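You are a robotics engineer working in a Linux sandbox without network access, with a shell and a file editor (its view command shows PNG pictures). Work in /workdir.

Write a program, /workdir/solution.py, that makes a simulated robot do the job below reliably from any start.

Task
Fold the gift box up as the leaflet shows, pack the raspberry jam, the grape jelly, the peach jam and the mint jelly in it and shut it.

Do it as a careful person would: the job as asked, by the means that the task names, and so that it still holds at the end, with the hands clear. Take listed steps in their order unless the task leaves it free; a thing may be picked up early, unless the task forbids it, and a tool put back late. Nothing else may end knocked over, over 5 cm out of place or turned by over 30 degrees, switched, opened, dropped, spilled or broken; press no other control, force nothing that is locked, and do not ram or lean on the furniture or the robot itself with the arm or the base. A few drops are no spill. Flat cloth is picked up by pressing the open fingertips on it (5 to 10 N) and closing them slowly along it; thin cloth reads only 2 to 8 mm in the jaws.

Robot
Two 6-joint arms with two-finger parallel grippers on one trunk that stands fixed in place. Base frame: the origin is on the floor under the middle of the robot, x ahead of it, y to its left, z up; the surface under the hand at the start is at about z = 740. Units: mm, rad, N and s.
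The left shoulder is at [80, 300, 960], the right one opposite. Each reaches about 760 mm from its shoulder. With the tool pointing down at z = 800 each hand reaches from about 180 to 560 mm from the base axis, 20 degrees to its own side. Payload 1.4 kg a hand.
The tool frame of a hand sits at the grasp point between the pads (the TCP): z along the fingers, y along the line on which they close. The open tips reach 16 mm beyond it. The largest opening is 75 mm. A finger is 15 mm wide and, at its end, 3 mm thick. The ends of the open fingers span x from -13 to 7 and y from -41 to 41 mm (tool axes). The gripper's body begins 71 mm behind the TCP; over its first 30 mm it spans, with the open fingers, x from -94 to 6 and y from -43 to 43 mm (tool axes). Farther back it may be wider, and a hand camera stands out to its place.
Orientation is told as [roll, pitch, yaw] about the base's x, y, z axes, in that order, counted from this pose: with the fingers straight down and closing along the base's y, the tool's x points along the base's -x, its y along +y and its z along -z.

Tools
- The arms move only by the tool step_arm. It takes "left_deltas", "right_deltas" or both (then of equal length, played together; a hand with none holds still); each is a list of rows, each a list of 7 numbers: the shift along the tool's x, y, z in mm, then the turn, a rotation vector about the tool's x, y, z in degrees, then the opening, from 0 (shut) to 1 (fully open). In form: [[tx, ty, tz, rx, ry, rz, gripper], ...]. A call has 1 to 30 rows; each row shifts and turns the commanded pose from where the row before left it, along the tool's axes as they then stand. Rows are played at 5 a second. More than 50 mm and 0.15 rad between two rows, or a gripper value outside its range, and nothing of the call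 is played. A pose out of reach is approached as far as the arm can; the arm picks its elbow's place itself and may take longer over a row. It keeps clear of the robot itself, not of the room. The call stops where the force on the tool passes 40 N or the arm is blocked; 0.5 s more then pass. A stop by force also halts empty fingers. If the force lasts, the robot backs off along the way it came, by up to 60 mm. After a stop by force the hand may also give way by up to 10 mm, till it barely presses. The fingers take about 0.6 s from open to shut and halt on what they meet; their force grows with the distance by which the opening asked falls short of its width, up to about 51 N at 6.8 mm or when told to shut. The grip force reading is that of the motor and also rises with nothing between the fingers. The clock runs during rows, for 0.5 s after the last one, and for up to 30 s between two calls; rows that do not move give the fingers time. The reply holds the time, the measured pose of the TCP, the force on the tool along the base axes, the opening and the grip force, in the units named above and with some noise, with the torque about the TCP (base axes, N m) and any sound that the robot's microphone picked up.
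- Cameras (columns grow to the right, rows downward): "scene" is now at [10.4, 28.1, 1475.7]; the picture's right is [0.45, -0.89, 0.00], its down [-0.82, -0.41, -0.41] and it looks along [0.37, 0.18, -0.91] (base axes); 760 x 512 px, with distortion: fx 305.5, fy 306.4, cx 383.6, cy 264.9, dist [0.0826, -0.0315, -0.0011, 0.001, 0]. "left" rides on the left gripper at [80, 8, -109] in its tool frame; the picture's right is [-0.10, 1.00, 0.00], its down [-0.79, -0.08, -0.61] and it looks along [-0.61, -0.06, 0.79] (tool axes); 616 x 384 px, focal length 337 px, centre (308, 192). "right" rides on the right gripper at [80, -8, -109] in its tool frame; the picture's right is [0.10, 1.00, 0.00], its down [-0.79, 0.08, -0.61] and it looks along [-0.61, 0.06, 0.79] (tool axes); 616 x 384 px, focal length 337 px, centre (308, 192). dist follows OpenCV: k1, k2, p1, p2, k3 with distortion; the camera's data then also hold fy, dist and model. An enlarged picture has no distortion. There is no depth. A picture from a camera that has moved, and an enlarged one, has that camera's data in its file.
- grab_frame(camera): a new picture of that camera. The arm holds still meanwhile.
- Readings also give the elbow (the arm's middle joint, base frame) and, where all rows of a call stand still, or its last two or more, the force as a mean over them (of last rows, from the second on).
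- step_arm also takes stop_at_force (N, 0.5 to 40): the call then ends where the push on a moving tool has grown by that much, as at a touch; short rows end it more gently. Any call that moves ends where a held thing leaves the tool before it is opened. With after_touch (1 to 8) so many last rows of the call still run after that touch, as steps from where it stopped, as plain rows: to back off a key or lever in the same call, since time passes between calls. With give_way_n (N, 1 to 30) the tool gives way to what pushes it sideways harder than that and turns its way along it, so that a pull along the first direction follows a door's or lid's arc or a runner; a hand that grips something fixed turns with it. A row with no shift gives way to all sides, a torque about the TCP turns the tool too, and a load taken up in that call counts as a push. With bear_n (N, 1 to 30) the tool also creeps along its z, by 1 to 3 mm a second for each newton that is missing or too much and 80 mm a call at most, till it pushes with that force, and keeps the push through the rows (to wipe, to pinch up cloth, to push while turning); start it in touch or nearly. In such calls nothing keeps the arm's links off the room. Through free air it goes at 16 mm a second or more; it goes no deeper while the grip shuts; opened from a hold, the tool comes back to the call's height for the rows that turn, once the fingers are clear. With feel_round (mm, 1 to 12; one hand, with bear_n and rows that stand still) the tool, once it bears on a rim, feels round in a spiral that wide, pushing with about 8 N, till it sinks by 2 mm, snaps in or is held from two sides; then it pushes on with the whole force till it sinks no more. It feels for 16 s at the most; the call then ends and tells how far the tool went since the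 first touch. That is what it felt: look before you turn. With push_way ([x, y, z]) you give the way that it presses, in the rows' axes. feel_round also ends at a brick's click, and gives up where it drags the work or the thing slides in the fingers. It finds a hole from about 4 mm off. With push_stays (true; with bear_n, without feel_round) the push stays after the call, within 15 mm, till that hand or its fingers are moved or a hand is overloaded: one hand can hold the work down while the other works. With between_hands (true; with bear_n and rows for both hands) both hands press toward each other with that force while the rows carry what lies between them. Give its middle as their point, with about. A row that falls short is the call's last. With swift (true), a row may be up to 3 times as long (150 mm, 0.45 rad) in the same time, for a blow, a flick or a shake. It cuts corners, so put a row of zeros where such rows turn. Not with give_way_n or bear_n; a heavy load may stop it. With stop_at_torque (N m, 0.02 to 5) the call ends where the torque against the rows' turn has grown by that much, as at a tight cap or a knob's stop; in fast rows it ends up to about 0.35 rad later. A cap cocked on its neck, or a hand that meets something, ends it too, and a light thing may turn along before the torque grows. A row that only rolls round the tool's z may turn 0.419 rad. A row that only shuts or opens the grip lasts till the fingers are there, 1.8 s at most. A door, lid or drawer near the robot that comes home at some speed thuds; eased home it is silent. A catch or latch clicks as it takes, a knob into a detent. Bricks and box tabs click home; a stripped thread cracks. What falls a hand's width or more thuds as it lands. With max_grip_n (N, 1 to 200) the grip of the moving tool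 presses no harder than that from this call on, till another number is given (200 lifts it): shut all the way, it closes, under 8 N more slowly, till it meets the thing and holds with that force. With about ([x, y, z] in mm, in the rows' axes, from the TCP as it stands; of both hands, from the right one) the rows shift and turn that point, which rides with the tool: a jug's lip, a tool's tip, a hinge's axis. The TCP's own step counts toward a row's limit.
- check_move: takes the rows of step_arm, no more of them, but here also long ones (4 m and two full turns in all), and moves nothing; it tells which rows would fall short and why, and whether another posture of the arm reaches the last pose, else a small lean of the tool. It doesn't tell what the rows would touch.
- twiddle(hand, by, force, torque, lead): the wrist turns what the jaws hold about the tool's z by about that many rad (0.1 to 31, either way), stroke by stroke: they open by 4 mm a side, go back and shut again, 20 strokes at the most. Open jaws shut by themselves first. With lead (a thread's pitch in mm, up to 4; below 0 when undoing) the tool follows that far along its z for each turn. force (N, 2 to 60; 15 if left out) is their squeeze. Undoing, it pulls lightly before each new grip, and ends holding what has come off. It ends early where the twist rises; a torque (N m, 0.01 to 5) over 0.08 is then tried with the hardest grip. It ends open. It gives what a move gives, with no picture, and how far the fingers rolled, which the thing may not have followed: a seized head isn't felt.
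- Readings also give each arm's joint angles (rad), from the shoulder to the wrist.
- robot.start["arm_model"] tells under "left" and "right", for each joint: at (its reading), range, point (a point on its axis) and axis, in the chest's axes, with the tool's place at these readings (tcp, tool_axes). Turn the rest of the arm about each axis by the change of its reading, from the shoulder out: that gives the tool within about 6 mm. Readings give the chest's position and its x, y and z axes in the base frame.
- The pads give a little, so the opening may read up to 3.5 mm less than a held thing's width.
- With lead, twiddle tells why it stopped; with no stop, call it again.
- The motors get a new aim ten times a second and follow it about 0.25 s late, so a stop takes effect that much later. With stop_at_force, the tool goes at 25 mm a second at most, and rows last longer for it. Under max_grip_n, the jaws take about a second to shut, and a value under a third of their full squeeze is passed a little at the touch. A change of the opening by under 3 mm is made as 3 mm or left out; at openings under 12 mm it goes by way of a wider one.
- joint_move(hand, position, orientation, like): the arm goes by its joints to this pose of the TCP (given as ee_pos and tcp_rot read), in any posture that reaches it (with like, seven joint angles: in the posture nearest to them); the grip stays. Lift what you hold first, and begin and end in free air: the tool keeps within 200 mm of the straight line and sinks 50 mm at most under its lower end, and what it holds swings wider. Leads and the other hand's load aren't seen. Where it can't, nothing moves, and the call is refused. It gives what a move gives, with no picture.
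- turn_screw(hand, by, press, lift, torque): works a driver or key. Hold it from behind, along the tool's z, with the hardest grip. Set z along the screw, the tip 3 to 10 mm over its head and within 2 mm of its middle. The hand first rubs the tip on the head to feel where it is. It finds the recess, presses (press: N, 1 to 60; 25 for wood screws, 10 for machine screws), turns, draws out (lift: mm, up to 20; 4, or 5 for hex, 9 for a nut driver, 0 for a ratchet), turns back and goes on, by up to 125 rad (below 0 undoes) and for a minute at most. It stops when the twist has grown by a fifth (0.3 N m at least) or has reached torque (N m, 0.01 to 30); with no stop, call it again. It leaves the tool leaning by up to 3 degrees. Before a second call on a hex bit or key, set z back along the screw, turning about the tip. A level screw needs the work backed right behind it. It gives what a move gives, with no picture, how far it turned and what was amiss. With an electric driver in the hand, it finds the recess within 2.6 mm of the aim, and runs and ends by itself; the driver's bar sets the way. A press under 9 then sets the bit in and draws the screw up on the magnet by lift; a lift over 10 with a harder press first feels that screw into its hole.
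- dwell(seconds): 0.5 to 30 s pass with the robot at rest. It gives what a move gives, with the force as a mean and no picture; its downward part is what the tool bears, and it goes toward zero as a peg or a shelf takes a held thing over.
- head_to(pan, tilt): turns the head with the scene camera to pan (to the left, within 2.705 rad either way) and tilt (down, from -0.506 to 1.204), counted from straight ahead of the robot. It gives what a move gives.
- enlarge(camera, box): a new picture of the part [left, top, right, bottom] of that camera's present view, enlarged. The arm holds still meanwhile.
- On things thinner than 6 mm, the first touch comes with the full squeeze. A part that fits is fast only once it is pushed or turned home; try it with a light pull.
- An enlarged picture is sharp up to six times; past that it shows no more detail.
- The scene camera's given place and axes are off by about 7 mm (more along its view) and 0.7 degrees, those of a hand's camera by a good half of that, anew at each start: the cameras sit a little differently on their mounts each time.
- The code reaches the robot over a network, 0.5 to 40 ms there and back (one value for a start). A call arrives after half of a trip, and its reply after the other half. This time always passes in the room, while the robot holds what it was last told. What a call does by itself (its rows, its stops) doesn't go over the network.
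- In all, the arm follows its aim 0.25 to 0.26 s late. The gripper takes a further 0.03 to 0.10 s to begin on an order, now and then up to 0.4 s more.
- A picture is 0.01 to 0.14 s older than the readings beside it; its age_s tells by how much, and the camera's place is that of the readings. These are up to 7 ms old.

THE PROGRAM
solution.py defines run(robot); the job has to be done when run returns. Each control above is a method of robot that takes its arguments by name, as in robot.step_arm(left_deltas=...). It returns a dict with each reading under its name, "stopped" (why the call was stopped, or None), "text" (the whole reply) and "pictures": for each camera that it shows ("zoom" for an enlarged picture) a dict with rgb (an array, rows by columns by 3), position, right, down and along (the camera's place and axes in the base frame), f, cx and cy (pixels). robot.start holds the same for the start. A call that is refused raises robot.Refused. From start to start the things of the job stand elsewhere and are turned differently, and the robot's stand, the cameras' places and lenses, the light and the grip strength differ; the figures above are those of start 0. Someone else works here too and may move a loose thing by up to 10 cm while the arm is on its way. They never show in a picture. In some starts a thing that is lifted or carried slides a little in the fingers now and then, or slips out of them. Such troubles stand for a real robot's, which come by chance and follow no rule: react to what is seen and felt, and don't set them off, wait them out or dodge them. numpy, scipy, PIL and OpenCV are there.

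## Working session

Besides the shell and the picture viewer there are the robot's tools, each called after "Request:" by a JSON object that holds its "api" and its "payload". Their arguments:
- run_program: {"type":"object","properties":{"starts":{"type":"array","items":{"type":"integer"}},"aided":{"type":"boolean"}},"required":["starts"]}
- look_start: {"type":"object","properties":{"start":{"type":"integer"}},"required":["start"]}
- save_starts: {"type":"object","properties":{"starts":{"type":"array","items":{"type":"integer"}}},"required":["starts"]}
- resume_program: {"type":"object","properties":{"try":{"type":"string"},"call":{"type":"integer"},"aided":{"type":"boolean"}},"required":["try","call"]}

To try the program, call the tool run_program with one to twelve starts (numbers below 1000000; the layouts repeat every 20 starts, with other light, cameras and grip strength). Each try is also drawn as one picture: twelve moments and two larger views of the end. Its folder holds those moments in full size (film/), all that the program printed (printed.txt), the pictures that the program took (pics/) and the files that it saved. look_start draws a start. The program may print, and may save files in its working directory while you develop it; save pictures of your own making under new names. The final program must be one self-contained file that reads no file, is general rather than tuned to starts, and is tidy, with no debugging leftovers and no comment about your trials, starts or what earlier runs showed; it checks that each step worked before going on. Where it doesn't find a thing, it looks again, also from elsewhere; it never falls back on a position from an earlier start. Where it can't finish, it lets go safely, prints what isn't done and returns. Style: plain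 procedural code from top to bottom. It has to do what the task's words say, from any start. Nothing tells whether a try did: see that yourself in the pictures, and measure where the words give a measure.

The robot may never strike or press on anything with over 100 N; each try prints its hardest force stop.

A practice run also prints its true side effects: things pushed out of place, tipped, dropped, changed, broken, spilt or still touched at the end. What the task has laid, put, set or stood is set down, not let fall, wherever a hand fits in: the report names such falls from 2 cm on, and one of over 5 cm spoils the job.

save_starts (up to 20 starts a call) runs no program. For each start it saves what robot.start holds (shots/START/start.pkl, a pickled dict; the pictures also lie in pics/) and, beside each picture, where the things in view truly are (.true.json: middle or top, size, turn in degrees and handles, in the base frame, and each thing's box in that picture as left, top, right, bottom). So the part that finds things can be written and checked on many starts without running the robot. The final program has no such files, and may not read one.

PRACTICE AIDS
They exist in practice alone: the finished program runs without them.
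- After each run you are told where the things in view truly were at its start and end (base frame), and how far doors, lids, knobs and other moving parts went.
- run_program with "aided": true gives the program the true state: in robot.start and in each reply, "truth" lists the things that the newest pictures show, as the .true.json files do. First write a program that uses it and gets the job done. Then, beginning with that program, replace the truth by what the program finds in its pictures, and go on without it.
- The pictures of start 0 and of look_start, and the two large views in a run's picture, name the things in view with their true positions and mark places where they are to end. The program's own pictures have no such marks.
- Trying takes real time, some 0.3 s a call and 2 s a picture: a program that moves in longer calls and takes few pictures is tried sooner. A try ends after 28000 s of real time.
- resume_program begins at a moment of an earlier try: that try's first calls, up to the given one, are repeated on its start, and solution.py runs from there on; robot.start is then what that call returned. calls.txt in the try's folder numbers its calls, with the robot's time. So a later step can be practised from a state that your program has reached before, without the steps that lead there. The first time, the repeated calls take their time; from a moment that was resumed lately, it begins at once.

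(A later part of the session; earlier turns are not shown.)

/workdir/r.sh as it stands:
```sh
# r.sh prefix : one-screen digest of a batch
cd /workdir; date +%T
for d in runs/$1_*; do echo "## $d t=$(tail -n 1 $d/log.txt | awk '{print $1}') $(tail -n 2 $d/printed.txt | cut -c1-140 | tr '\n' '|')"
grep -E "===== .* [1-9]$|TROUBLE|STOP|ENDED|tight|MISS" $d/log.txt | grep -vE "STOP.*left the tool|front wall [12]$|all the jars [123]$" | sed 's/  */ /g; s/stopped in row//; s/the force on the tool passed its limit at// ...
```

Request:
{"api": "run_program", "payload": {"starts": [281,282,283,284,285,286,287,288,289,290,291,292]}}

```text
start 281: the program ran to its end; ended at 879 s after 588 calls; force stops 0; side effects: none; picture: runs/094_start281/film.png
truly, at the start (base frame, mm): gift box middle [386.0, -7.0, 741.0], turned -81.0 degrees; raspberry jam middle [233.0, 171.0, 761.0], turned -6.0 degrees; gift box inside top [390.0, -6.0, 743.0], turned -81.0 degrees; grape jelly middle [494.0, 248.0, 761.0], turned -177.0 degrees; peach jam middle [329.0, -286.0, 761.0], turned -62.0 degrees; mint jelly middle [290.0, -199.0, 761.0], turned -125.0 degrees; gift box left wall top middle [358.0, 183.0, 741.0], turned to -0.0 degrees (shut 90.0, open 0.0); gift box left outer wall middle [363.0, 147.0, 741.0], turned to -0.0 degrees (shut 90.0, open 0.0); gift box left inner wall middle [352.0, 217.0, 741.0], turned to -0.0 degrees (shut 90.0, open 0.0); gift box left front ear middle [294.0, 118.0, 741.0], turned to -0.0 degrees (shut 90.0, open 0.0); gift box left back ear middle [437.0, 140.0, 741.0], turned to 0.0 degrees (shut 90.0, open 0.0); gift box left lid wing middle [509.0, 148.0, 741.0], turned to 0.0 degrees (shut 90.0, open 0.0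); gift box right front ear middle [335.0, -154.0, 741.0], turned to -0.0 degrees (shut 90.0, open 0.0); gift box front wall middle [313.0, -18.0, 741.0], turned to -0.0 degrees (shut 90.0, open 0.0); gift box right outer wall middle [409.0, -161.0, 741.0], turned to -0.0 degrees (shut 90.0, open 0.0); gift box back wall middle [459.0, 4.0, 741.0], turned to -0.0 degrees (shut 90.0, open 0.0)
truly, at the end (base frame, mm): gift box middle [396.0, 13.0, 741.0], turned -88.0 degrees; gift box right wall top middle [400.0, -107.0, 807.0], turned to 89.8 degrees (shut 90.0, open 0.0); gift box right front ear middle [376.0, -108.0, 772.0], turned to 89.3 degrees (shut 90.0, open 0.0); gift box right outer wall middle [400.0, -110.0, 774.0], turned to 89.6 degrees (shut 90.0, open 0.0); gift box left wall top middle [392.0, 133.0, 806.0], turned to 91.5 degrees (shut 90.0, open 0.0); gift box right inner wall middle [400.0, -103.0, 775.0], turned to 89.6 degrees (shut 90.0, open 0.0); gift box right lid wing middle [403.0, -97.0, 782.0], turned to 93.8 degrees (shut 90.0, open 0.0); gift box left front ear middle [368.0, 132.0, 772.0], turned to 89.3 degrees (shut 90.0, open 0.0); gift box left outer wall middle [392.0, 137.0, 774.0], turned to 89.6 degrees (shut 90.0, open 0.0); gift box left inner wall middle [392.0, 129.0, 775.0], turned to 87.9 degrees (shut 90.0, open 0.0); gift box left lid wing middle [395.0, 124.0, 782.0], turned to 92.0 degrees (shut 90.0, open 0.0)
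truly, parts that move: gift box left wall top turns from 90 (shut) to 0 (open) degrees: -0 at the start, -0.2 to 99.9 on the way, 91.5 at the end; gift box left outer wall turns from 90 (shut) to 0 (open) degrees: -0 at the start, -0 to 90.4 on the way, 89.6 at the end; gift box left inner wall turns from 90 (shut) to 0 (open) degrees: -0 at the start, -0 to 111.9 on the way, 87.9 at the end; gift box left front ear turns from 90 (shut) to 0 (open) degrees: -0 at the start, -0 to 151.4 on the way, 89.3 at the end; gift box left back ear turns from 90 (shut) to 0 (open) degrees: 0 at the start, -4.5 to 148.4 on the way, 89.3 at the end; gift box left lid wing turns from 90 (shut) to 0 (open) degrees: 0 at the start, 0 to 159.5 on the way, 92 at the end; gift box right front ear turns from 90 (shut) to 0 (open) degrees: -0 at the start, -0 to 148.9 on the way, 89.3 at the end; gift box front wall turns from 90 (shut) to 0 (open) degrees: -0 at the start, -0 to 120.2 on the way, 89.2 at the end
The box is folded, packed and shut.

start 282: the program ran to its end; ended at 816 s after 571 calls; force stops 0; side effects: none; picture: runs/094_start282/film.png
truly, at the start (base frame, mm): gift box middle [384.0, -2.0, 741.0], turned -88.0 degrees; raspberry jam middle [479.0, 220.0, 761.0], turned -178.0 degrees; gift box inside top [388.0, -2.0, 743.0], turned -88.0 degrees; grape jelly middle [597.0, 288.0, 761.0], turned 22.0 degrees; peach jam middle [460.0, -335.0, 761.0], turned -1.0 degrees; mint jelly middle [593.0, -352.0, 761.0], turned -43.0 degrees; gift box left outer wall middle [379.0, 154.0, 741.0], turned to -0.0 degrees (shut 90.0, open 0.0); gift box left wall top middle [378.0, 190.0, 741.0], turned to -0.0 degrees (shut 90.0, open 0.0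); gift box left front ear middle [308.0, 133.0, 741.0], turned to -0.0 degrees (shut 90.0, open 0.0); gift box left inner wall middle [377.0, 224.0, 741.0], turned to -0.0 degrees (shut 90.0, open 0.0); gift box left back ear middle [452.0, 138.0, 741.0], turned to 0.0 degrees (shut 90.0, open 0.0); gift box left lid wing middle [525.0, 137.0, 741.0], turned to 0.0 degrees (shut 90.0, open 0.0); gift box front wall middle [310.0, -4.0, 741.0], turned to -0.0 degrees (shut 90.0, open 0.0); gift box back wall middle [458.0, 0.0, 741.0], turned to -0.0 degrees (shut 90.0, open 0.0); gift box lid middle [530.0, 2.0, 741.0], turned to -0.0 degrees (shut 90.0, open 0.0); gift box tuck flap middle [599.0, 4.0, 741.0], turned to -0.0 degrees (shut 90.0, open 0.0)
truly, at the end (base frame, mm): gift box middle [401.0, -2.0, 741.0], turned -90.0 degrees; gift box right wall top middle [401.0, -122.0, 806.0], turned to 91.7 degrees (shut 90.0, open 0.0); gift box right front ear middle [377.0, -122.0, 772.0], turned to 89.3 degrees (shut 90.0, open 0.0); gift box left wall top middle [401.0, 118.0, 807.0], turned to 90.0 degrees (shut 90.0, open 0.0); gift box left front ear middle [377.0, 118.0, 772.0], turned to 89.3 degrees (shut 90.0, open 0.0); gift box right outer wall middle [401.0, -126.0, 774.0], turned to 89.6 degrees (shut 90.0, open 0.0); gift box left outer wall middle [401.0, 121.0, 774.0], turned to 89.6 degrees (shut 90.0, open 0.0); gift box right inner wall middle [401.0, -119.0, 775.0], turned to 87.7 degrees (shut 90.0, open 0.0); gift box right lid wing middle [404.0, -113.0, 782.0], turned to 93.4 degrees (shut 90.0, open 0.0); gift box left inner wall middle [401.0, 114.0, 775.0], turned to 89.4 degrees (shut 90.0, open 0.0); gift box left lid wing middle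 [404.0, 108.0, 782.0], turned to 93.5 degrees (shut 90.0, open 0.0)
truly, parts that move: gift box left outer wall turns from 90 (shut) to 0 (open) degrees: -0 at the start, -0 to 90.4 on the way, 89.6 at the end; gift box left wall top turns from 90 (shut) to 0 (open) degrees: -0 at the start, -0.3 to 99.8 on the way, 90 at the end; gift box left front ear turns from 90 (shut) to 0 (open) degrees: -0 at the start, -0 to 151.3 on the way, 89.3 at the end; gift box left inner wall turns from 90 (shut) to 0 (open) degrees: -0 at the start, -0 to 109.5 on the way, 89.4 at the end; gift box left back ear turns from 90 (shut) to 0 (open) degrees: 0 at the start, -4.6 to 150.2 on the way, 89.3 at the end; gift box left lid wing turns from 90 (shut) to 0 (open) degrees: 0 at the start, 0 to 161.2 on the way, 93.5 at the end; gift box front wall turns from 90 (shut) to 0 (open) degrees: -0 at the start, -0 to 131.9 on the way, 89.2 at the end; gift box back wall turns from 90 (shut) to 0 (open) degrees: -0 at the start, -0 to 137.8 on the way, 91.2 at the end
The box is folded, packed and shut.

start 283: the program ran to its end; ended at 842 s after 594 calls; force stops 0; side effects: none; picture: runs/094_start283/film.png
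truly, at the start (base frame, mm): gift box middle [373.0, -78.0, 741.0], turned -110.0 degrees; raspberry jam middle [591.0, 128.0, 761.0], turned -79.0 degrees; gift box inside top [377.0, -79.0, 743.0], turned -110.0 degrees; grape jelly middle [482.0, 219.0, 761.0], turned 138.0 degrees; peach jam middle [539.0, -353.0, 761.0], turned 23.0 degrees; mint jelly middle [360.0, -374.0, 761.0], turned 57.0 degrees; gift box left front ear middle [352.0, 76.0, 741.0], turned to -0.0 degrees (shut 90.0, open 0.0); gift box left outer wall middle [426.0, 69.0, 741.0], turned to -0.0 degrees (shut 90.0, open 0.0); gift box left wall top middle [439.0, 102.0, 741.0], turned to -0.0 degrees (shut 90.0, open 0.0); gift box front wall middle [304.0, -53.0, 741.0], turned to -0.0 degrees (shut 90.0, open 0.0); gift box left inner wall middle [451.0, 135.0, 741.0], turned to -0.0 degrees (shut 90.0, open 0.0); gift box left back ear middle [488.0, 27.0, 741.0], turned to 0.0 degrees (shut 90.0, open 0.0); gift box right front ear middle [258.0, -183.0, 741.0], turned to -0.0 degrees (shut 90.0, open 0.0); gift box right outer wall middle [320.0, -224.0, 741.0], turned to -0.0 degrees (shut 90.0, open 0.0); gift box right wall top middle [307.0, -258.0, 741.0], turned to -0.0 degrees (shut 90.0, open 0.0); gift box right back ear middle [394.0, -232.0, 741.0], turned to 0.0 degrees (shut 90.0, open 0.0)
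truly, at the end (base frame, mm): gift box middle [399.0, 9.0, 741.0], turned -89.0 degrees; gift box right wall top middle [400.0, -111.0, 806.0], turned to 93.0 degrees (shut 90.0, open 0.0); gift box left wall top middle [398.0, 129.0, 807.0], turned to 88.8 degrees (shut 90.0, open 0.0); gift box right front ear middle [376.0, -112.0, 772.0], turned to 89.3 degrees (shut 90.0, open 0.0); gift box left front ear middle [374.0, 129.0, 772.0], turned to 89.3 degrees (shut 90.0, open 0.0); gift box right outer wall middle [400.0, -115.0, 774.0], turned to 89.6 degrees (shut 90.0, open 0.0); gift box left outer wall middle [398.0, 132.0, 774.0], turned to 89.6 degrees (shut 90.0, open 0.0); gift box right inner wall middle [400.0, -108.0, 775.0], turned to 86.4 degrees (shut 90.0, open 0.0); gift box left inner wall middle [398.0, 125.0, 775.0], turned to 90.6 degrees (shut 90.0, open 0.0); gift box right lid wing middle [403.0, -102.0, 782.0], turned to 93.0 degrees (shut 90.0, open 0.0); gift box left lid wing middle [401.0, 120.0, 782.0], turned to 92.4 degrees (shut 90.0, open 0.0)
truly, parts that move: gift box left front ear turns from 90 (shut) to 0 (open) degrees: -0 at the start, -0.1 to 149.3 on the way, 89.3 at the end; gift box left outer wall turns from 90 (shut) to 0 (open) degrees: -0 at the start, -0 to 90.4 on the way, 89.6 at the end; gift box left wall top turns from 90 (shut) to 0 (open) degrees: -0 at the start, -0.3 to 99.7 on the way, 88.8 at the end; gift box front wall turns from 90 (shut) to 0 (open) degrees: -0 at the start, -0 to 132 on the way, 89.2 at the end; gift box left inner wall turns from 90 (shut) to 0 (open) degrees: -0 at the start, -0 to 110 on the way, 90.6 at the end; gift box left back ear turns from 90 (shut) to 0 (open) degrees: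 0 at the start, -4.4 to 147.9 on the way, 89.3 at the end; gift box right front ear turns from 90 (shut) to 0 (open) degrees: -0 at the start, -0.1 to 146.9 on the way, 89.3 at the end; gift box right outer wall turns from 90 (shut) to 0 (open) degrees: -0 at the start, -0.2 to 90.4 on the way, 89.6 at the end
The box is folded, packed and shut.

start 284: the program ran to its end; ended at 840 s after 566 calls; force stops 0; side effects: none; picture: runs/094_start284/film.png
truly, at the start (base frame, mm): gift box middle [347.0, -50.0, 741.0], turned -102.0 degrees; raspberry jam middle [652.0, 272.0, 761.0], turned 135.0 degrees; gift box inside top [351.0, -51.0, 743.0], turned -102.0 degrees; grape jelly middle [526.0, 228.0, 761.0], turned 71.0 degrees; peach jam middle [519.0, -267.0, 761.0], turned 33.0 degrees; mint jelly middle [439.0, -284.0, 761.0], turned 109.0 degrees; gift box right inner wall middle [299.0, -272.0, 741.0], turned to -0.0 degrees (shut 90.0, open 0.0); gift box right wall top middle [306.0, -237.0, 741.0], turned to -0.0 degrees (shut 90.0, open 0.0); gift box right outer wall middle [314.0, -202.0, 741.0], turned to -0.0 degrees (shut 90.0, open 0.0); gift box left inner wall middle [396.0, 171.0, 741.0], turned to -0.0 degrees (shut 90.0, open 0.0); gift box right front ear middle [247.0, -169.0, 741.0], turned to -0.0 degrees (shut 90.0, open 0.0); gift box right back ear middle [388.0, -200.0, 741.0], turned to 0.0 degrees (shut 90.0, open 0.0); gift box left wall top middle [388.0, 137.0, 741.0], turned to -0.0 degrees (shut 90.0, open 0.0); gift box right lid wing middle [460.0, -213.0, 741.0], turned to 0.0 degrees (shut 90.0, open 0.0); gift box left front ear middle [306.0, 100.0, 741.0], turned to -0.0 degrees (shut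 90.0, open 0.0); gift box left outer wall middle [381.0, 102.0, 741.0], turned to -0.0 degrees (shut 90.0, open 0.0)
truly, at the end (base frame, mm): gift box middle [399.0, 7.0, 741.0], turned -90.0 degrees; gift box left wall top middle [400.0, 127.0, 806.0], turned to 90.6 degrees (shut 90.0, open 0.0); gift box left front ear middle [376.0, 127.0, 772.0], turned to 89.3 degrees (shut 90.0, open 0.0); gift box left outer wall middle [400.0, 131.0, 774.0], turned to 89.6 degrees (shut 90.0, open 0.0); gift box left inner wall middle [400.0, 124.0, 775.0], turned to 88.8 degrees (shut 90.0, open 0.0); gift box left lid wing middle [402.0, 118.0, 782.0], turned to 92.2 degrees (shut 90.0, open 0.0); gift box right wall top middle [399.0, -113.0, 806.0], turned to 92.7 degrees (shut 90.0, open 0.0); gift box right front ear middle [375.0, -113.0, 772.0], turned to 89.3 degrees (shut 90.0, open 0.0); gift box right outer wall middle [399.0, -116.0, 774.0], turned to 89.6 degrees (shut 90.0, open 0.0); gift box right inner wall middle [399.0, -109.0, 775.0], turned to 86.6 degrees (shut 90.0, open 0.0); gift box right lid wing middle [402.0, -103.0, 782.0], turned to 94.3 degrees (shut 90.0, open 0.0)
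truly, parts that move: gift box right inner wall turns from 90 (shut) to 0 (open) degrees: -0 at the start, -0 to 111.5 on the way, 86.6 at the end; gift box right wall top turns from 90 (shut) to 0 (open) degrees: -0 at the start, -0 to 99.9 on the way, 92.7 at the end; gift box right outer wall turns from 90 (shut) to 0 (open) degrees: -0 at the start, -0 to 90.4 on the way, 89.6 at the end; gift box left inner wall turns from 90 (shut) to 0 (open) degrees: -0 at the start, -0 to 109.7 on the way, 88.8 at the end; gift box right front ear turns from 90 (shut) to 0 (open) degrees: -0 at the start, -0.2 to 145.5 on the way, 89.3 at the end; gift box right back ear turns from 90 (shut) to 0 (open) degrees: 0 at the start, -1.2 to 144 on the way, 89.3 at the end; gift box left wall top turns from 90 (shut) to 0 (open) degrees: -0 at the start, -0.2 to 99.9 on the way, 90.6 at the end; gift box right lid wing turns from 90 (shut) to 0 (open) degrees: 0 at the start, 0 to 163.9 on the way, 94.3 at the end
The box is folded, packed and shut.

start 285: the program ran to its end; ended at 938 s after 632 calls; force stops 1, the hardest at 40 N; side effects: none; picture: runs/094_start285/film.png
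truly, at the start (base frame, mm): gift box middle [297.0, -25.0, 741.0], turned -98.0 degrees; raspberry jam middle [268.0, 458.0, 761.0], turned 55.0 degrees; gift box inside top [301.0, -25.0, 743.0], turned -98.0 degrees; grape jelly middle [505.0, 234.0, 761.0], turned -112.0 degrees; peach jam middle [289.0, -346.0, 761.0], turned -87.0 degrees; mint jelly middle [463.0, -201.0, 761.0], turned -110.0 degrees; gift box back wall middle [371.0, -35.0, 741.0], turned to -0.0 degrees (shut 90.0, open 0.0); gift box right back ear middle [350.0, -171.0, 741.0], turned to 0.0 degrees (shut 90.0, open 0.0); gift box right outer wall middle [276.0, -179.0, 741.0], turned to -0.0 degrees (shut 90.0, open 0.0); gift box front wall middle [224.0, -14.0, 741.0], turned to -0.0 degrees (shut 90.0, open 0.0); gift box right front ear middle [207.0, -151.0, 741.0], turned to -0.0 degrees (shut 90.0, open 0.0); gift box lid middle [442.0, -45.0, 741.0], turned to -0.0 degrees (shut 90.0, open 0.0); gift box right wall top middle [271.0, -215.0, 741.0], turned to -0.0 degrees (shut 90.0, open 0.0); gift box right lid wing middle [422.0, -178.0, 741.0], turned to 0.0 degrees (shut 90.0, open 0.0); gift box right inner wall middle [266.0, -249.0, 741.0], turned to -0.0 degrees (shut 90.0, open 0.0); gift box tuck flap middle [510.0, -54.0, 741.0], turned to -0.0 degrees (shut 90.0, open 0.0)
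truly, at the end (base frame, mm): gift box middle [407.0, 5.0, 741.0], turned -85.0 degrees; gift box left wall top middle [396.0, 125.0, 806.0], turned to 91.3 degrees (shut 90.0, open 0.0); gift box left front ear middle [372.0, 123.0, 772.0], turned to 89.3 degrees (shut 90.0, open 0.0); gift box left outer wall middle [396.0, 128.0, 774.0], turned to 89.6 degrees (shut 90.0, open 0.0); gift box left inner wall middle [396.0, 121.0, 775.0], turned to 88.1 degrees (shut 90.0, open 0.0); gift box left lid wing middle [400.0, 116.0, 782.0], turned to 92.6 degrees (shut 90.0, open 0.0); gift box right wall top middle [418.0, -115.0, 806.0], turned to 93.8 degrees (shut 90.0, open 0.0); gift box right front ear middle [394.0, -117.0, 772.0], turned to 89.3 degrees (shut 90.0, open 0.0); gift box right outer wall middle [418.0, -118.0, 774.0], turned to 89.6 degrees (shut 90.0, open 0.0); gift box right inner wall middle [418.0, -111.0, 774.0], turned to 85.5 degrees (shut 90.0, open 0.0); gift box right lid wing middle [420.0, -105.0, 782.0], turned to 93.5 degrees (shut 90.0, open 0.0)
truly, parts that move: gift box back wall turns from 90 (shut) to 0 (open) degrees: -0 at the start, -0 to 137.5 on the way, 91.2 at the end; gift box right back ear turns from 90 (shut) to 0 (open) degrees: 0 at the start, -1.1 to 144.4 on the way, 89.3 at the end; gift box right outer wall turns from 90 (shut) to 0 (open) degrees: -0 at the start, -0 to 90.4 on the way, 89.6 at the end; gift box front wall turns from 90 (shut) to 0 (open) degrees: -0 at the start, -0 to 132.7 on the way, 89.2 at the end; gift box right front ear turns from 90 (shut) to 0 (open) degrees: -0 at the start, -1.4 to 147 on the way, 89.3 at the end; gift box lid turns from 90 (shut) to 0 (open) degrees: -0 at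 the start, -1.1 to 91.5 on the way, 91.2 at the end; gift box right wall top turns from 90 (shut) to 0 (open) degrees: -0 at the start, -0.1 to 99.9 on the way, 93.8 at the end; gift box right lid wing turns from 90 (shut) to 0 (open) degrees: 0 at the start, 0 to 161.7 on the way, 93.5 at the end
The box is folded, packed and shut.

start 286: the program ran to its end; ended at 836 s after 575 calls; force stops 0; side effects: none; picture: runs/094_start286/film.png
truly, at the start (base frame, mm): gift box middle [290.0, -7.0, 741.0], turned -73.0 degrees; raspberry jam middle [471.0, 367.0, 761.0], turned 112.0 degrees; gift box inside top [294.0, -6.0, 743.0], turned -73.0 degrees; grape jelly middle [318.0, 366.0, 761.0], turned 137.0 degrees; peach jam middle [308.0, -328.0, 761.0], turned -141.0 degrees; mint jelly middle [514.0, -288.0, 761.0], turned 169.0 degrees; gift box left back ear middle [319.0, 146.0, 741.0], turned to 0.0 degrees (shut 90.0, open 0.0); gift box left outer wall middle [245.0, 142.0, 741.0], turned to -0.0 degrees (shut 90.0, open 0.0); gift box left lid wing middle [389.0, 165.0, 741.0], turned to 0.0 degrees (shut 90.0, open 0.0); gift box left wall top middle [234.0, 177.0, 741.0], turned to -0.0 degrees (shut 90.0, open 0.0); gift box back wall middle [361.0, 15.0, 741.0], turned to -0.0 degrees (shut 90.0, open 0.0); gift box left inner wall middle [224.0, 210.0, 741.0], turned to -0.0 degrees (shut 90.0, open 0.0); gift box left front ear middle [181.0, 104.0, 741.0], turned to -0.0 degrees (shut 90.0, open 0.0); gift box lid middle [430.0, 36.0, 741.0], turned to -0.0 degrees (shut 90.0, open 0.0); gift box right front ear middle [262.0, -160.0, 741.0], turned to -0.0 degrees (shut 90.0, open 0.0); gift box front wall middle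 [220.0, -28.0, 741.0], turned to -0.0 degrees (shut 90.0, open 0.0)
truly, at the end (base frame, mm): gift box middle [395.0, -6.0, 741.0], turned -91.0 degrees; gift box right wall top middle [393.0, -127.0, 807.0], turned to 90.2 degrees (shut 90.0, open 0.0); gift box right front ear middle [369.0, -126.0, 772.0], turned to 89.3 degrees (shut 90.0, open 0.0); gift box left wall top middle [396.0, 114.0, 806.0], turned to 91.9 degrees (shut 90.0, open 0.0); gift box right outer wall middle [393.0, -130.0, 774.0], turned to 89.6 degrees (shut 90.0, open 0.0); gift box left front ear middle [372.0, 114.0, 772.0], turned to 89.3 degrees (shut 90.0, open 0.0); gift box right inner wall middle [393.0, -123.0, 775.0], turned to 89.2 degrees (shut 90.0, open 0.0); gift box right lid wing middle [396.0, -117.0, 782.0], turned to 92.4 degrees (shut 90.0, open 0.0); gift box left outer wall middle [396.0, 117.0, 774.0], turned to 89.6 degrees (shut 90.0, open 0.0); gift box left inner wall middle [396.0, 110.0, 775.0], turned to 87.5 degrees (shut 90.0, open 0.0); gift box left lid wing middle [399.0, 104.0, 782.0], turned to 93.7 degrees (shut 90.0, open 0.0)
truly, parts that move: gift box left back ear turns from 90 (shut) to 0 (open) degrees: 0 at the start, -4.3 to 147.7 on the way, 89.3 at the end; gift box left outer wall turns from 90 (shut) to 0 (open) degrees: -0 at the start, -0 to 90.4 on the way, 89.6 at the end; gift box left lid wing turns from 90 (shut) to 0 (open) degrees: 0 at the start, 0 to 162 on the way, 93.7 at the end; gift box left wall top turns from 90 (shut) to 0 (open) degrees: -0 at the start, -0.2 to 100 on the way, 91.9 at the end; gift box back wall turns from 90 (shut) to 0 (open) degrees: -0 at the start, -0 to 137.6 on the way, 91.2 at the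 end; gift box left inner wall turns from 90 (shut) to 0 (open) degrees: -0 at the start, -0 to 111.7 on the way, 87.5 at the end; gift box left front ear turns from 90 (shut) to 0 (open) degrees: -0 at the start, -0 to 152.1 on the way, 89.3 at the end; gift box lid turns from 90 (shut) to 0 (open) degrees: -0 at the start, -0.5 to 91.5 on the way, 91.4 at the end
The box is folded, packed and shut.

start 287: the program ran to its end; ended at 853 s after 573 calls; force stops 0; side effects: none; picture: runs/094_start287/film.png
truly, at the start (base frame, mm): gift box middle [282.0, 65.0, 741.0], turned -102.0 degrees; raspberry jam middle [348.0, 387.0, 761.0], turned 171.0 degrees; gift box inside top [286.0, 64.0, 743.0], turned -102.0 degrees; grape jelly middle [305.0, 500.0, 761.0], turned 26.0 degrees; peach jam middle [377.0, -333.0, 761.0], turned 11.0 degrees; mint jelly middle [436.0, -209.0, 761.0], turned -59.0 degrees; gift box right back ear middle [325.0, -85.0, 741.0], turned to 0.0 degrees (shut 90.0, open 0.0); gift box right outer wall middle [251.0, -88.0, 741.0], turned to -0.0 degrees (shut 90.0, open 0.0); gift box right lid wing middle [397.0, -97.0, 741.0], turned to 0.0 degrees (shut 90.0, open 0.0); gift box right wall top middle [243.0, -123.0, 741.0], turned to -0.0 degrees (shut 90.0, open 0.0); gift box right inner wall middle [236.0, -158.0, 741.0], turned to -0.0 degrees (shut 90.0, open 0.0); gift box back wall middle [355.0, 50.0, 741.0], turned to -0.0 degrees (shut 90.0, open 0.0); gift box right front ear middle [184.0, -56.0, 741.0], turned to -0.0 degrees (shut 90.0, open 0.0); gift box lid middle [426.0, 35.0, 741.0], turned to -0.0 degrees (shut 90.0, open 0.0); gift box left inner wall middle [328.0, 287.0, 741.0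], turned to -0.0 degrees (shut 90.0, open 0.0); gift box left wall top middle [321.0, 252.0, 741.0], turned to -0.0 degrees (shut 90.0, open 0.0)
truly, at the end (base frame, mm): gift box middle [391.0, 11.0, 741.0], turned -88.0 degrees; gift box left wall top middle [387.0, 131.0, 806.0], turned to 91.9 degrees (shut 90.0, open 0.0); gift box left front ear middle [363.0, 130.0, 772.0], turned to 89.3 degrees (shut 90.0, open 0.0); gift box left outer wall middle [386.0, 135.0, 774.0], turned to 89.6 degrees (shut 90.0, open 0.0); gift box left inner wall middle [387.0, 128.0, 775.0], turned to 87.4 degrees (shut 90.0, open 0.0); gift box left lid wing middle [390.0, 123.0, 782.0], turned to 91.4 degrees (shut 90.0, open 0.0); gift box right wall top middle [395.0, -109.0, 806.0], turned to 92.3 degrees (shut 90.0, open 0.0); gift box right front ear middle [371.0, -110.0, 772.0], turned to 89.3 degrees (shut 90.0, open 0.0); gift box right outer wall middle [395.0, -112.0, 774.0], turned to 89.6 degrees (shut 90.0, open 0.0); gift box right inner wall middle [395.0, -105.0, 775.0], turned to 87.1 degrees (shut 90.0, open 0.0); gift box right lid wing middle [398.0, -99.0, 782.0], turned to 94.3 degrees (shut 90.0, open 0.0)
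truly, parts that move: gift box right back ear turns from 90 (shut) to 0 (open) degrees: 0 at the start, -1.1 to 143.8 on the way, 89.3 at the end; gift box right outer wall turns from 90 (shut) to 0 (open) degrees: -0 at the start, -0 to 90.4 on the way, 89.6 at the end; gift box right lid wing turns from 90 (shut) to 0 (open) degrees: 0 at the start, 0 to 163 on the way, 94.3 at the end; gift box right wall top turns from 90 (shut) to 0 (open) degrees: -0 at the start, -0 to 99.9 on the way, 92.3 at the end; gift box right inner wall turns from 90 (shut) to 0 (open) degrees: -0 at the start, -0 to 109.7 on the way, 87.1 at the end; gift box back wall turns from 90 (shut) to 0 (open) degrees: -0 at the start, -0 to 137.9 on the way, 91.2 at the end; gift box right front ear turns from 90 (shut) to 0 (open) degrees: -0 at the start, -0.3 to 146.1 on the way, 89.3 at the end; gift box lid turns from 90 (shut) to 0 (open) degrees: -0 at the start, -1.3 to 91.5 on the way, 91.3 at the end
The box is folded, packed and shut.

start 288: the program ran to its end; ended at 821 s after 556 calls; force stops 0; side effects: none; picture: runs/094_start288/film.png
truly, at the start (base frame, mm): gift box middle [343.0, -62.0, 741.0], turned -76.0 degrees; raspberry jam middle [305.0, 279.0, 761.0], turned 8.0 degrees; gift box inside top [347.0, -61.0, 743.0], turned -76.0 degrees; grape jelly middle [441.0, 187.0, 761.0], turned -73.0 degrees; peach jam middle [539.0, -402.0, 761.0], turned -155.0 degrees; mint jelly middle [440.0, -463.0, 761.0], turned -84.0 degrees; gift box left outer wall middle [306.0, 89.0, 741.0], turned to -0.0 degrees (shut 90.0, open 0.0); gift box left back ear middle [380.0, 89.0, 741.0], turned to 0.0 degrees (shut 90.0, open 0.0); gift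 box left wall top middle [297.0, 124.0, 741.0], turned to -0.0 degrees (shut 90.0, open 0.0); gift box left front ear middle [240.0, 54.0, 741.0], turned to -0.0 degrees (shut 90.0, open 0.0); gift box left inner wall middle [289.0, 158.0, 741.0], turned to -0.0 degrees (shut 90.0, open 0.0); gift box left lid wing middle [451.0, 104.0, 741.0], turned to 0.0 degrees (shut 90.0, open 0.0); gift box back wall middle [415.0, -44.0, 741.0], turned to -0.0 degrees (shut 90.0, open 0.0); gift box right front ear middle [306.0, -213.0, 741.0], turned to -0.0 degrees (shut 90.0, open 0.0); gift box front wall middle [271.0, -80.0, 741.0], turned to -0.0 degrees (shut 90.0, open 0.0); gift box right outer wall middle [380.0, -214.0, 741.0], turned to -0.0 degrees (shut 90.0, open 0.0)
truly, at the end (base frame, mm): gift box middle [400.0, -4.0, 741.0], turned -90.0 degrees; gift box right wall top middle [400.0, -124.0, 806.0], turned to 91.0 degrees (shut 90.0, open 0.0); gift box right front ear middle [376.0, -124.0, 772.0], turned to 89.3 degrees (shut 90.0, open 0.0); gift box right outer wall middle [400.0, -128.0, 774.0], turned to 89.6 degrees (shut 90.0, open 0.0); gift box right inner wall middle [400.0, -121.0, 775.0], turned to 88.4 degrees (shut 90.0, open 0.0); gift box left wall top middle [399.0, 116.0, 807.0], turned to 90.0 degrees (shut 90.0, open 0.0); gift box right lid wing middle [403.0, -115.0, 782.0], turned to 92.4 degrees (shut 90.0, open 0.0); gift box left front ear middle [375.0, 116.0, 772.0], turned to 89.3 degrees (shut 90.0, open 0.0); gift box left outer wall middle [399.0, 119.0, 774.0], turned to 89.6 degrees (shut 90.0, open 0.0); gift box left inner wall middle [399.0, 112.0, 775.0], turned to 89.4 degrees (shut 90.0, open 0.0); gift box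 left lid wing middle [402.0, 107.0, 782.0], turned to 93.4 degrees (shut 90.0, open 0.0)
truly, parts that move: gift box left outer wall turns from 90 (shut) to 0 (open) degrees: -0 at the start, -0 to 90.4 on the way, 89.6 at the end; gift box left back ear turns from 90 (shut) to 0 (open) degrees: 0 at the start, -4.4 to 147.2 on the way, 89.3 at the end; gift box left wall top turns from 90 (shut) to 0 (open) degrees: -0 at the start, -0.3 to 100 on the way, 90 at the end; gift box left front ear turns from 90 (shut) to 0 (open) degrees: -0 at the start, -0.1 to 150.3 on the way, 89.3 at the end; gift box left inner wall turns from 90 (shut) to 0 (open) degrees: -0 at the start, -0 to 110.5 on the way, 89.4 at the end; gift box left lid wing turns from 90 (shut) to 0 (open) degrees: 0 at the start, 0 to 161.3 on the way, 93.4 at the end; gift box back wall turns from 90 (shut) to 0 (open) degrees: -0 at the start, -0 to 137.7 on the way, 91.2 at the end; gift box right front ear turns from 90 (shut) to 0 (open) degrees: -0 at the start, -0.1 to 145.5 on the way, 89.3 at the end
The box is folded, packed and shut.

start 289: the program ran to its end; ended at 880 s after 594 calls; force stops 0; side effects: none; picture: runs/094_start289/film.png
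truly, at the start (base frame, mm): gift box middle [389.0, 67.0, 741.0], turned -74.0 degrees; raspberry jam middle [259.0, 283.0, 761.0], turned -52.0 degrees; gift box inside top [393.0, 68.0, 743.0], turned -74.0 degrees; grape jelly middle [449.0, 300.0, 761.0], turned 99.0 degrees; peach jam middle [538.0, -291.0, 761.0], turned 78.0 degrees; mint jelly middle [446.0, -301.0, 761.0], turned 61.0 degrees; gift box left outer wall middle [347.0, 218.0, 741.0], turned to -0.0 degrees (shut 90.0, open 0.0); gift box right front ear middle [357.0, -85.0, 741.0], turned to -0.0 degrees (shut 90.0, open 0.0); gift box left wall top middle [338.0, 252.0, 741.0], turned to -0.0 degrees (shut 90.0, open 0.0); gift box left front ear middle [283.0, 181.0, 741.0], turned to -0.0 degrees (shut 90.0, open 0.0); gift box left inner wall middle [328.0, 286.0, 741.0], turned to -0.0 degrees (shut 90.0, open 0.0); gift box left back ear middle [422.0, 219.0, 741.0], turned to 0.0 degrees (shut 90.0, open 0.0); gift box right outer wall middle [431.0, -83.0, 741.0], turned to -0.0 degrees (shut 90.0, open 0.0); gift box right wall top middle [441.0, -118.0, 741.0], turned to -0.0 degrees (shut 90.0, open 0.0); gift box front wall middle [318.0, 47.0, 741.0], turned to -0.0 degrees (shut 90.0, open 0.0); gift box right inner wall middle [450.0, -151.0, 741.0], turned to -0.0 degrees (shut 90.0, open 0.0)
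truly, at the end (base frame, mm): gift box middle [400.0, 6.0, 741.0], turned -90.0 degrees; gift box right wall top middle [399.0, -114.0, 807.0], turned to 89.7 degrees (shut 90.0, open 0.0); gift box left wall top middle [401.0, 126.0, 807.0], turned to 90.1 degrees (shut 90.0, open 0.0); gift box right front ear middle [375.0, -114.0, 772.0], turned to 89.3 degrees (shut 90.0, open 0.0); gift box left front ear middle [377.0, 126.0, 772.0], turned to 89.3 degrees (shut 90.0, open 0.0); gift box right outer wall middle [399.0, -117.0, 774.0], turned to 89.6 degrees (shut 90.0, open 0.0); gift box left outer wall middle [401.0, 130.0, 774.0], turned to 89.6 degrees (shut 90.0, open 0.0); gift box right inner wall middle [399.0, -110.0, 775.0], turned to 89.7 degrees (shut 90.0, open 0.0); gift box left inner wall middle [401.0, 123.0, 775.0], turned to 89.2 degrees (shut 90.0, open 0.0); gift box right lid wing middle [402.0, -105.0, 782.0], turned to 92.9 degrees (shut 90.0, open 0.0); gift box left lid wing middle [404.0, 117.0, 782.0], turned to 93.1 degrees (shut 90.0, open 0.0)
truly, parts that move: gift box left outer wall turns from 90 (shut) to 0 (open) degrees: -0 at the start, -0 to 90.4 on the way, 89.6 at the end; gift box right front ear turns from 90 (shut) to 0 (open) degrees: -0 at the start, -1.2 to 145.5 on the way, 89.3 at the end; gift box left wall top turns from 90 (shut) to 0 (open) degrees: -0 at the start, -0.3 to 100 on the way, 90.1 at the end; gift box left front ear turns from 90 (shut) to 0 (open) degrees: -0 at the start, -1 to 150.9 on the way, 89.3 at the end; gift box left inner wall turns from 90 (shut) to 0 (open) degrees: -0 at the start, -0 to 110.5 on the way, 89.2 at the end; gift box left back ear turns from 90 (shut) to 0 (open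) degrees: 0 at the start, -4.6 to 148.7 on the way, 89.3 at the end; gift box right outer wall turns from 90 (shut) to 0 (open) degrees: -0 at the start, -0 to 90.4 on the way, 89.6 at the end; gift box right wall top turns from 90 (shut) to 0 (open) degrees: -0 at the start, -0 to 100.1 on the way, 89.7 at the end
The box is folded, packed and shut.

start 290: the program ran to its end; ended at 859 s after 579 calls; force stops 0; side effects: none; picture: runs/094_start290/film.png
truly, at the start (base frame, mm): gift box middle [286.0, 0.0, 741.0], turned -86.0 degrees; raspberry jam middle [462.0, 243.0, 761.0], turned -42.0 degrees; gift box inside top [290.0, 0.0, 743.0], turned -86.0 degrees; grape jelly middle [546.0, 226.0, 761.0], turned 122.0 degrees; peach jam middle [538.0, -306.0, 761.0], turned -60.0 degrees; mint jelly middle [379.0, -373.0, 761.0], turned -130.0 degrees; gift box right outer wall middle [297.0, -156.0, 741.0], turned to -0.0 degrees (shut 90.0, open 0.0); gift box right wall top middle [299.0, -192.0, 741.0], turned to -0.0 degrees (shut 90.0, open 0.0); gift box right inner wall middle [301.0, -226.0, 741.0], turned to -0.0 degrees (shut 90.0, open 0.0); gift box right back ear middle [367.0, -133.0, 741.0], turned to 0.0 degrees (shut 90.0, open 0.0); gift box right front ear middle [223.0, -143.0, 741.0], turned to -0.0 degrees (shut 90.0, open 0.0); gift box left outer wall middle [275.0, 155.0, 741.0], turned to -0.0 degrees (shut 90.0, open 0.0); gift box left front ear middle [204.0, 132.0, 741.0], turned to -0.0 degrees (shut 90.0, open 0.0); gift box front wall middle [212.0, -5.0, 741.0], turned to -0.0 degrees (shut 90.0, open 0.0); gift box right lid wing middle [440.0, -125.0, 741.0], turned to 0.0 degrees (shut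 90.0, open 0.0); gift box left back ear middle [348.0, 142.0, 741.0], turned to 0.0 degrees (shut 90.0, open 0.0)
truly, at the end (base frame, mm): gift box middle [401.0, 1.0, 741.0], turned -89.0 degrees; gift box right wall top middle [404.0, -119.0, 806.0], turned to 91.5 degrees (shut 90.0, open 0.0); gift box right front ear middle [380.0, -119.0, 772.0], turned to 89.3 degrees (shut 90.0, open 0.0); gift box right outer wall middle [404.0, -122.0, 774.0], turned to 89.6 degrees (shut 90.0, open 0.0); gift box left wall top middle [398.0, 122.0, 806.0], turned to 93.4 degrees (shut 90.0, open 0.0); gift box right inner wall middle [404.0, -115.0, 775.0], turned to 87.9 degrees (shut 90.0, open 0.0); gift box left front ear middle [374.0, 121.0, 772.0], turned to 89.3 degrees (shut 90.0, open 0.0); gift box right lid wing middle [407.0, -109.0, 782.0], turned to 94.3 degrees (shut 90.0, open 0.0); gift box left outer wall middle [398.0, 125.0, 774.0], turned to 89.6 degrees (shut 90.0, open 0.0); gift box left inner wall middle [398.0, 118.0, 774.0], turned to 85.9 degrees (shut 90.0, open 0.0); gift box left lid wing middle [401.0, 112.0, 782.0], turned to 94.0 degrees (shut 90.0, open 0.0)
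truly, parts that move: gift box right outer wall turns from 90 (shut) to 0 (open) degrees: -0 at the start, -0.3 to 90.4 on the way, 89.6 at the end; gift box right wall top turns from 90 (shut) to 0 (open) degrees: -0 at the start, -0 to 99.9 on the way, 91.5 at the end; gift box right inner wall turns from 90 (shut) to 0 (open) degrees: -0 at the start, -0 to 111.9 on the way, 87.9 at the end; gift box right back ear turns from 90 (shut) to 0 (open) degrees: 0 at the start, -1.1 to 146.2 on the way, 89.3 at the end; gift box right front ear turns from 90 (shut) to 0 (open) degrees: -0 at the start, -0.6 to 145.6 on the way, 89.3 at the end; gift box left outer wall turns from 90 (shut) to 0 (open) degrees: -0 at the start, -0 to 90.4 on the way, 89.6 at the end; gift box left front ear turns from 90 (shut) to 0 (open) degrees: -0 at the start, -0.6 to 151.5 on the way, 89.3 at the end; gift box front wall turns from 90 (shut) to 0 (open) degrees: -0 at the start, -0 to 132.6 on the way, 89.2 at the end
The box is folded, packed and shut.

start 291: the program ran to its end; ended at 859 s after 571 calls; force stops 0; side effects: none; picture: runs/094_start291/film.png
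truly, at the start (base frame, mm): gift box middle [297.0, -20.0, 741.0], turned -98.0 degrees; raspberry jam middle [389.0, 228.0, 761.0], turned 102.0 degrees; gift box inside top [301.0, -20.0, 743.0], turned -98.0 degrees; grape jelly middle [523.0, 241.0, 761.0], turned 38.0 degrees; peach jam middle [276.0, -370.0, 761.0], turned -20.0 degrees; mint jelly middle [447.0, -240.0, 761.0], turned -94.0 degrees; gift box right back ear middle [350.0, -166.0, 741.0], turned to 0.0 degrees (shut 90.0, open 0.0); gift box left outer wall middle [318.0, 135.0, 741.0], turned to -0.0 degrees (shut 90.0, open 0.0); gift box right lid wing middle [423.0, -173.0, 741.0], turned to 0.0 degrees (shut 90.0, open 0.0); gift box left back ear middle [387.0, 107.0, 741.0], turned to 0.0 degrees (shut 90.0, open 0.0); gift box right outer wall middle [277.0, -174.0, 741.0], turned to -0.0 degrees (shut 90.0, open 0.0); gift box right wall top middle [272.0, -210.0, 741.0], turned to -0.0 degrees (shut 90.0, open 0.0); gift box left front ear middle [244.0, 127.0, 741.0], turned to -0.0 degrees (shut 90.0, open 0.0); gift box left wall top middle [323.0, 170.0, 741.0], turned to -0.0 degrees (shut 90.0, open 0.0); gift box right inner wall middle [267.0, -244.0, 741.0], turned to -0.0 degrees (shut 90.0, open 0.0); gift box back wall middle [371.0, -30.0, 741.0], turned to -0.0 degrees (shut 90.0, open 0.0)
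truly, at the end (base frame, mm): gift box middle [400.0, -4.0, 741.0], turned -90.0 degrees; gift box right wall top middle [399.0, -124.0, 807.0], turned to 90.4 degrees (shut 90.0, open 0.0); gift box right front ear middle [375.0, -124.0, 772.0], turned to 89.3 degrees (shut 90.0, open 0.0); gift box left wall top middle [401.0, 116.0, 806.0], turned to 92.6 degrees (shut 90.0, open 0.0); gift box right outer wall middle [399.0, -127.0, 774.0], turned to 89.6 degrees (shut 90.0, open 0.0); gift box left front ear middle [377.0, 116.0, 772.0], turned to 89.3 degrees (shut 90.0, open 0.0); gift box right inner wall middle [400.0, -120.0, 775.0], turned to 89.0 degrees (shut 90.0, open 0.0); gift box right lid wing middle [402.0, -115.0, 782.0], turned to 92.0 degrees (shut 90.0, open 0.0); gift box left outer wall middle [401.0, 120.0, 774.0], turned to 89.6 degrees (shut 90.0, open 0.0); gift box left inner wall middle [401.0, 113.0, 775.0], turned to 86.8 degrees (shut 90.0, open 0.0); gift box left lid wing middle [404.0, 107.0, 782.0], turned to 93.2 degrees (shut 90.0, open 0.0)
truly, parts that move: gift box right back ear turns from 90 (shut) to 0 (open) degrees: 0 at the start, -1.1 to 143.3 on the way, 89.3 at the end; gift box left outer wall turns from 90 (shut) to 0 (open) degrees: -0 at the start, -0 to 90.4 on the way, 89.6 at the end; gift box right lid wing turns from 90 (shut) to 0 (open) degrees: 0 at the start, 0 to 159.8 on the way, 92 at the end; gift box left back ear turns from 90 (shut) to 0 (open) degrees: 0 at the start, -4.5 to 149.6 on the way, 89.3 at the end; gift box right outer wall turns from 90 (shut) to 0 (open) degrees: -0 at the start, -0 to 90.4 on the way, 89.6 at the end; gift box right wall top turns from 90 (shut) to 0 (open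) degrees: -0 at the start, -0 to 98.3 on the way, 90.4 at the end; gift box left front ear turns from 90 (shut) to 0 (open) degrees: -0 at the start, -1 to 151 on the way, 89.3 at the end; gift box left wall top turns from 90 (shut) to 0 (open) degrees: -0 at the start, -0.2 to 99.8 on the way, 92.6 at the end
The box is folded, packed and shut.

start 292: the program ran to its end; ended at 884 s after 594 calls; force stops 0; side effects: none; picture: runs/094_start292/film.png
truly, at the start (base frame, mm): gift box middle [359.0, 212.0, 741.0], turned -83.0 degrees; raspberry jam middle [262.0, 463.0, 761.0], turned 79.0 degrees; gift box inside top [363.0, 213.0, 743.0], turned -83.0 degrees; grape jelly middle [626.0, 254.0, 761.0], turned -155.0 degrees; peach jam middle [593.0, -242.0, 761.0], turned -5.0 degrees; mint jelly middle [486.0, -149.0, 761.0], turned 168.0 degrees; gift box left front ear middle [270.0, 339.0, 741.0], turned to -0.0 degrees (shut 90.0, open 0.0); gift box front wall middle [285.0, 203.0, 741.0], turned to -0.0 degrees (shut 90.0, open 0.0); gift box left outer wall middle [339.0, 367.0, 741.0], turned to -0.0 degrees (shut 90.0, open 0.0); gift box left wall top middle [334.0, 402.0, 741.0], turned to -0.0 degrees (shut 90.0, open 0.0); gift box left back ear middle [413.0, 358.0, 741.0], turned to 0.0 degrees (shut 90.0, open 0.0); gift box back wall middle [432.0, 221.0, 741.0], turned to -0.0 degrees (shut 90.0, open 0.0); gift box left inner wall middle [330.0, 437.0, 741.0], turned to -0.0 degrees (shut 90.0, open 0.0); gift box right front ear middle [305.0, 66.0, 741.0], turned to -0.0 degrees (shut 90.0, open 0.0); gift box left lid wing middle [485.0, 364.0, 741.0], turned to 0.0 degrees (shut 90.0, open 0.0); gift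 box lid middle [504.0, 231.0, 741.0], turned to -0.0 degrees (shut 90.0, open 0.0)
truly, at the end (base frame, mm): gift box middle [398.0, 7.0, 741.0], turned -90.0 degrees; gift box left wall top middle [398.0, 127.0, 806.0], turned to 93.9 degrees (shut 90.0, open 0.0); gift box right wall top middle [398.0, -113.0, 806.0], turned to 91.6 degrees (shut 90.0, open 0.0); gift box left front ear middle [374.0, 127.0, 772.0], turned to 89.3 degrees (shut 90.0, open 0.0); gift box right front ear middle [374.0, -113.0, 772.0], turned to 89.3 degrees (shut 90.0, open 0.0); gift box left outer wall middle [398.0, 131.0, 774.0], turned to 89.6 degrees (shut 90.0, open 0.0); gift box right outer wall middle [398.0, -116.0, 774.0], turned to 89.6 degrees (shut 90.0, open 0.0); gift box left inner wall middle [398.0, 123.0, 774.0], turned to 85.4 degrees (shut 90.0, open 0.0); gift box right inner wall middle [398.0, -109.0, 775.0], turned to 87.7 degrees (shut 90.0, open 0.0); gift box left lid wing middle [401.0, 118.0, 782.0], turned to 93.6 degrees (shut 90.0, open 0.0); gift box right lid wing middle [401.0, -104.0, 782.0], turned to 92.9 degrees (shut 90.0, open 0.0)
truly, parts that move: gift box left front ear turns from 90 (shut) to 0 (open) degrees: -0 at the start, -0 to 149.4 on the way, 89.3 at the end; gift box front wall turns from 90 (shut) to 0 (open) degrees: -0 at the start, -0 to 131.6 on the way, 89.2 at the end; gift box left outer wall turns from 90 (shut) to 0 (open) degrees: -0 at the start, -0 to 90.4 on the way, 89.6 at the end; gift box left wall top turns from 90 (shut) to 0 (open) degrees: -0 at the start, -0.2 to 98.6 on the way, 93.9 at the end; gift box left back ear turns from 90 (shut) to 0 (open) degrees: 0 at the start, -4.4 to 150 on the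 way, 89.3 at the end; gift box back wall turns from 90 (shut) to 0 (open) degrees: -0 at the start, -0 to 137.6 on the way, 91.2 at the end; gift box left inner wall turns from 90 (shut) to 0 (open) degrees: -0 at the start, -0 to 109.4 on the way, 85.4 at the end; gift box right front ear turns from 90 (shut) to 0 (open) degrees: -0 at the start, -0 to 147.5 on the way, 89.3 at the end
The box is folded, packed and shut.
```

```bash
cd /workdir && sh r.sh 094 120 10
```

```text
12:14:57
## runs/094_start281 t=878.6 The box is folded, packed and shut.|
## runs/094_start282 t=815.9 The box is folded, packed and shut.|
## runs/094_start283 t=841.9 The box is folded, packed and shut.|
 45.2 TROUBLE the mint jelly isn't where it was
 50.4 again: stand the jars aside 1
## runs/094_start284 t=839.5 The box is folded, packed and shut.|
 586.7 tight way left 864.3 14
## runs/094_start285 t=938.0 The box is folded, packed and shut.|
 251.0 STOP  8 (left hand):  40 N 
 251.0 TROUBLE  8 (left hand):  40 N 
 261.9 again: raise the front wall 3
 699.8 TROUBLE  4 (right hand): the held thing left the tool; the commanded pose is now the measured one
 727.8 again: pack all the jars 4
## runs/094_start286 t=836.4 The box is folded, packed and shut.|
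 235.2 again: raise the front wall 3
## runs/094_start287 t=853.1 The box is folded, packed and shut.|
 821.0 again: shut the lid 1
## runs/094_start288 t=820.9 The box is folded, packed and shut.|
 206.1 again: raise the front wall 3
## runs/094_start289 t=880.4 The box is folded, packed and shut.|
 117.7 again: slide the blank into reach 1
 255.6 again: raise the front wall 3
## runs/094_start290 t=858.5 The box is folded, packed and shut.|
 15.0 STOP left hand : row 9 (row 9: the arm would meet the robot's body; short by 7.0 mm and 0.052 rad)
 101.1 again: slide the blank into reach 1
 236.8 again: raise the front wall 3
## runs/094_start291 t=858.8 The box is folded, packed and shut.|
 119.4 again: slide the blank into reach 1
## runs/094_start292 t=884.1 The box is folded, packed and shut.|
 666.5 TROUBLE  4 (right hand): the held thing left the tool; the commanded pose is now the measured one
 674.9 again: pack all the jars 4
 852.1 again: shut the lid 1
```

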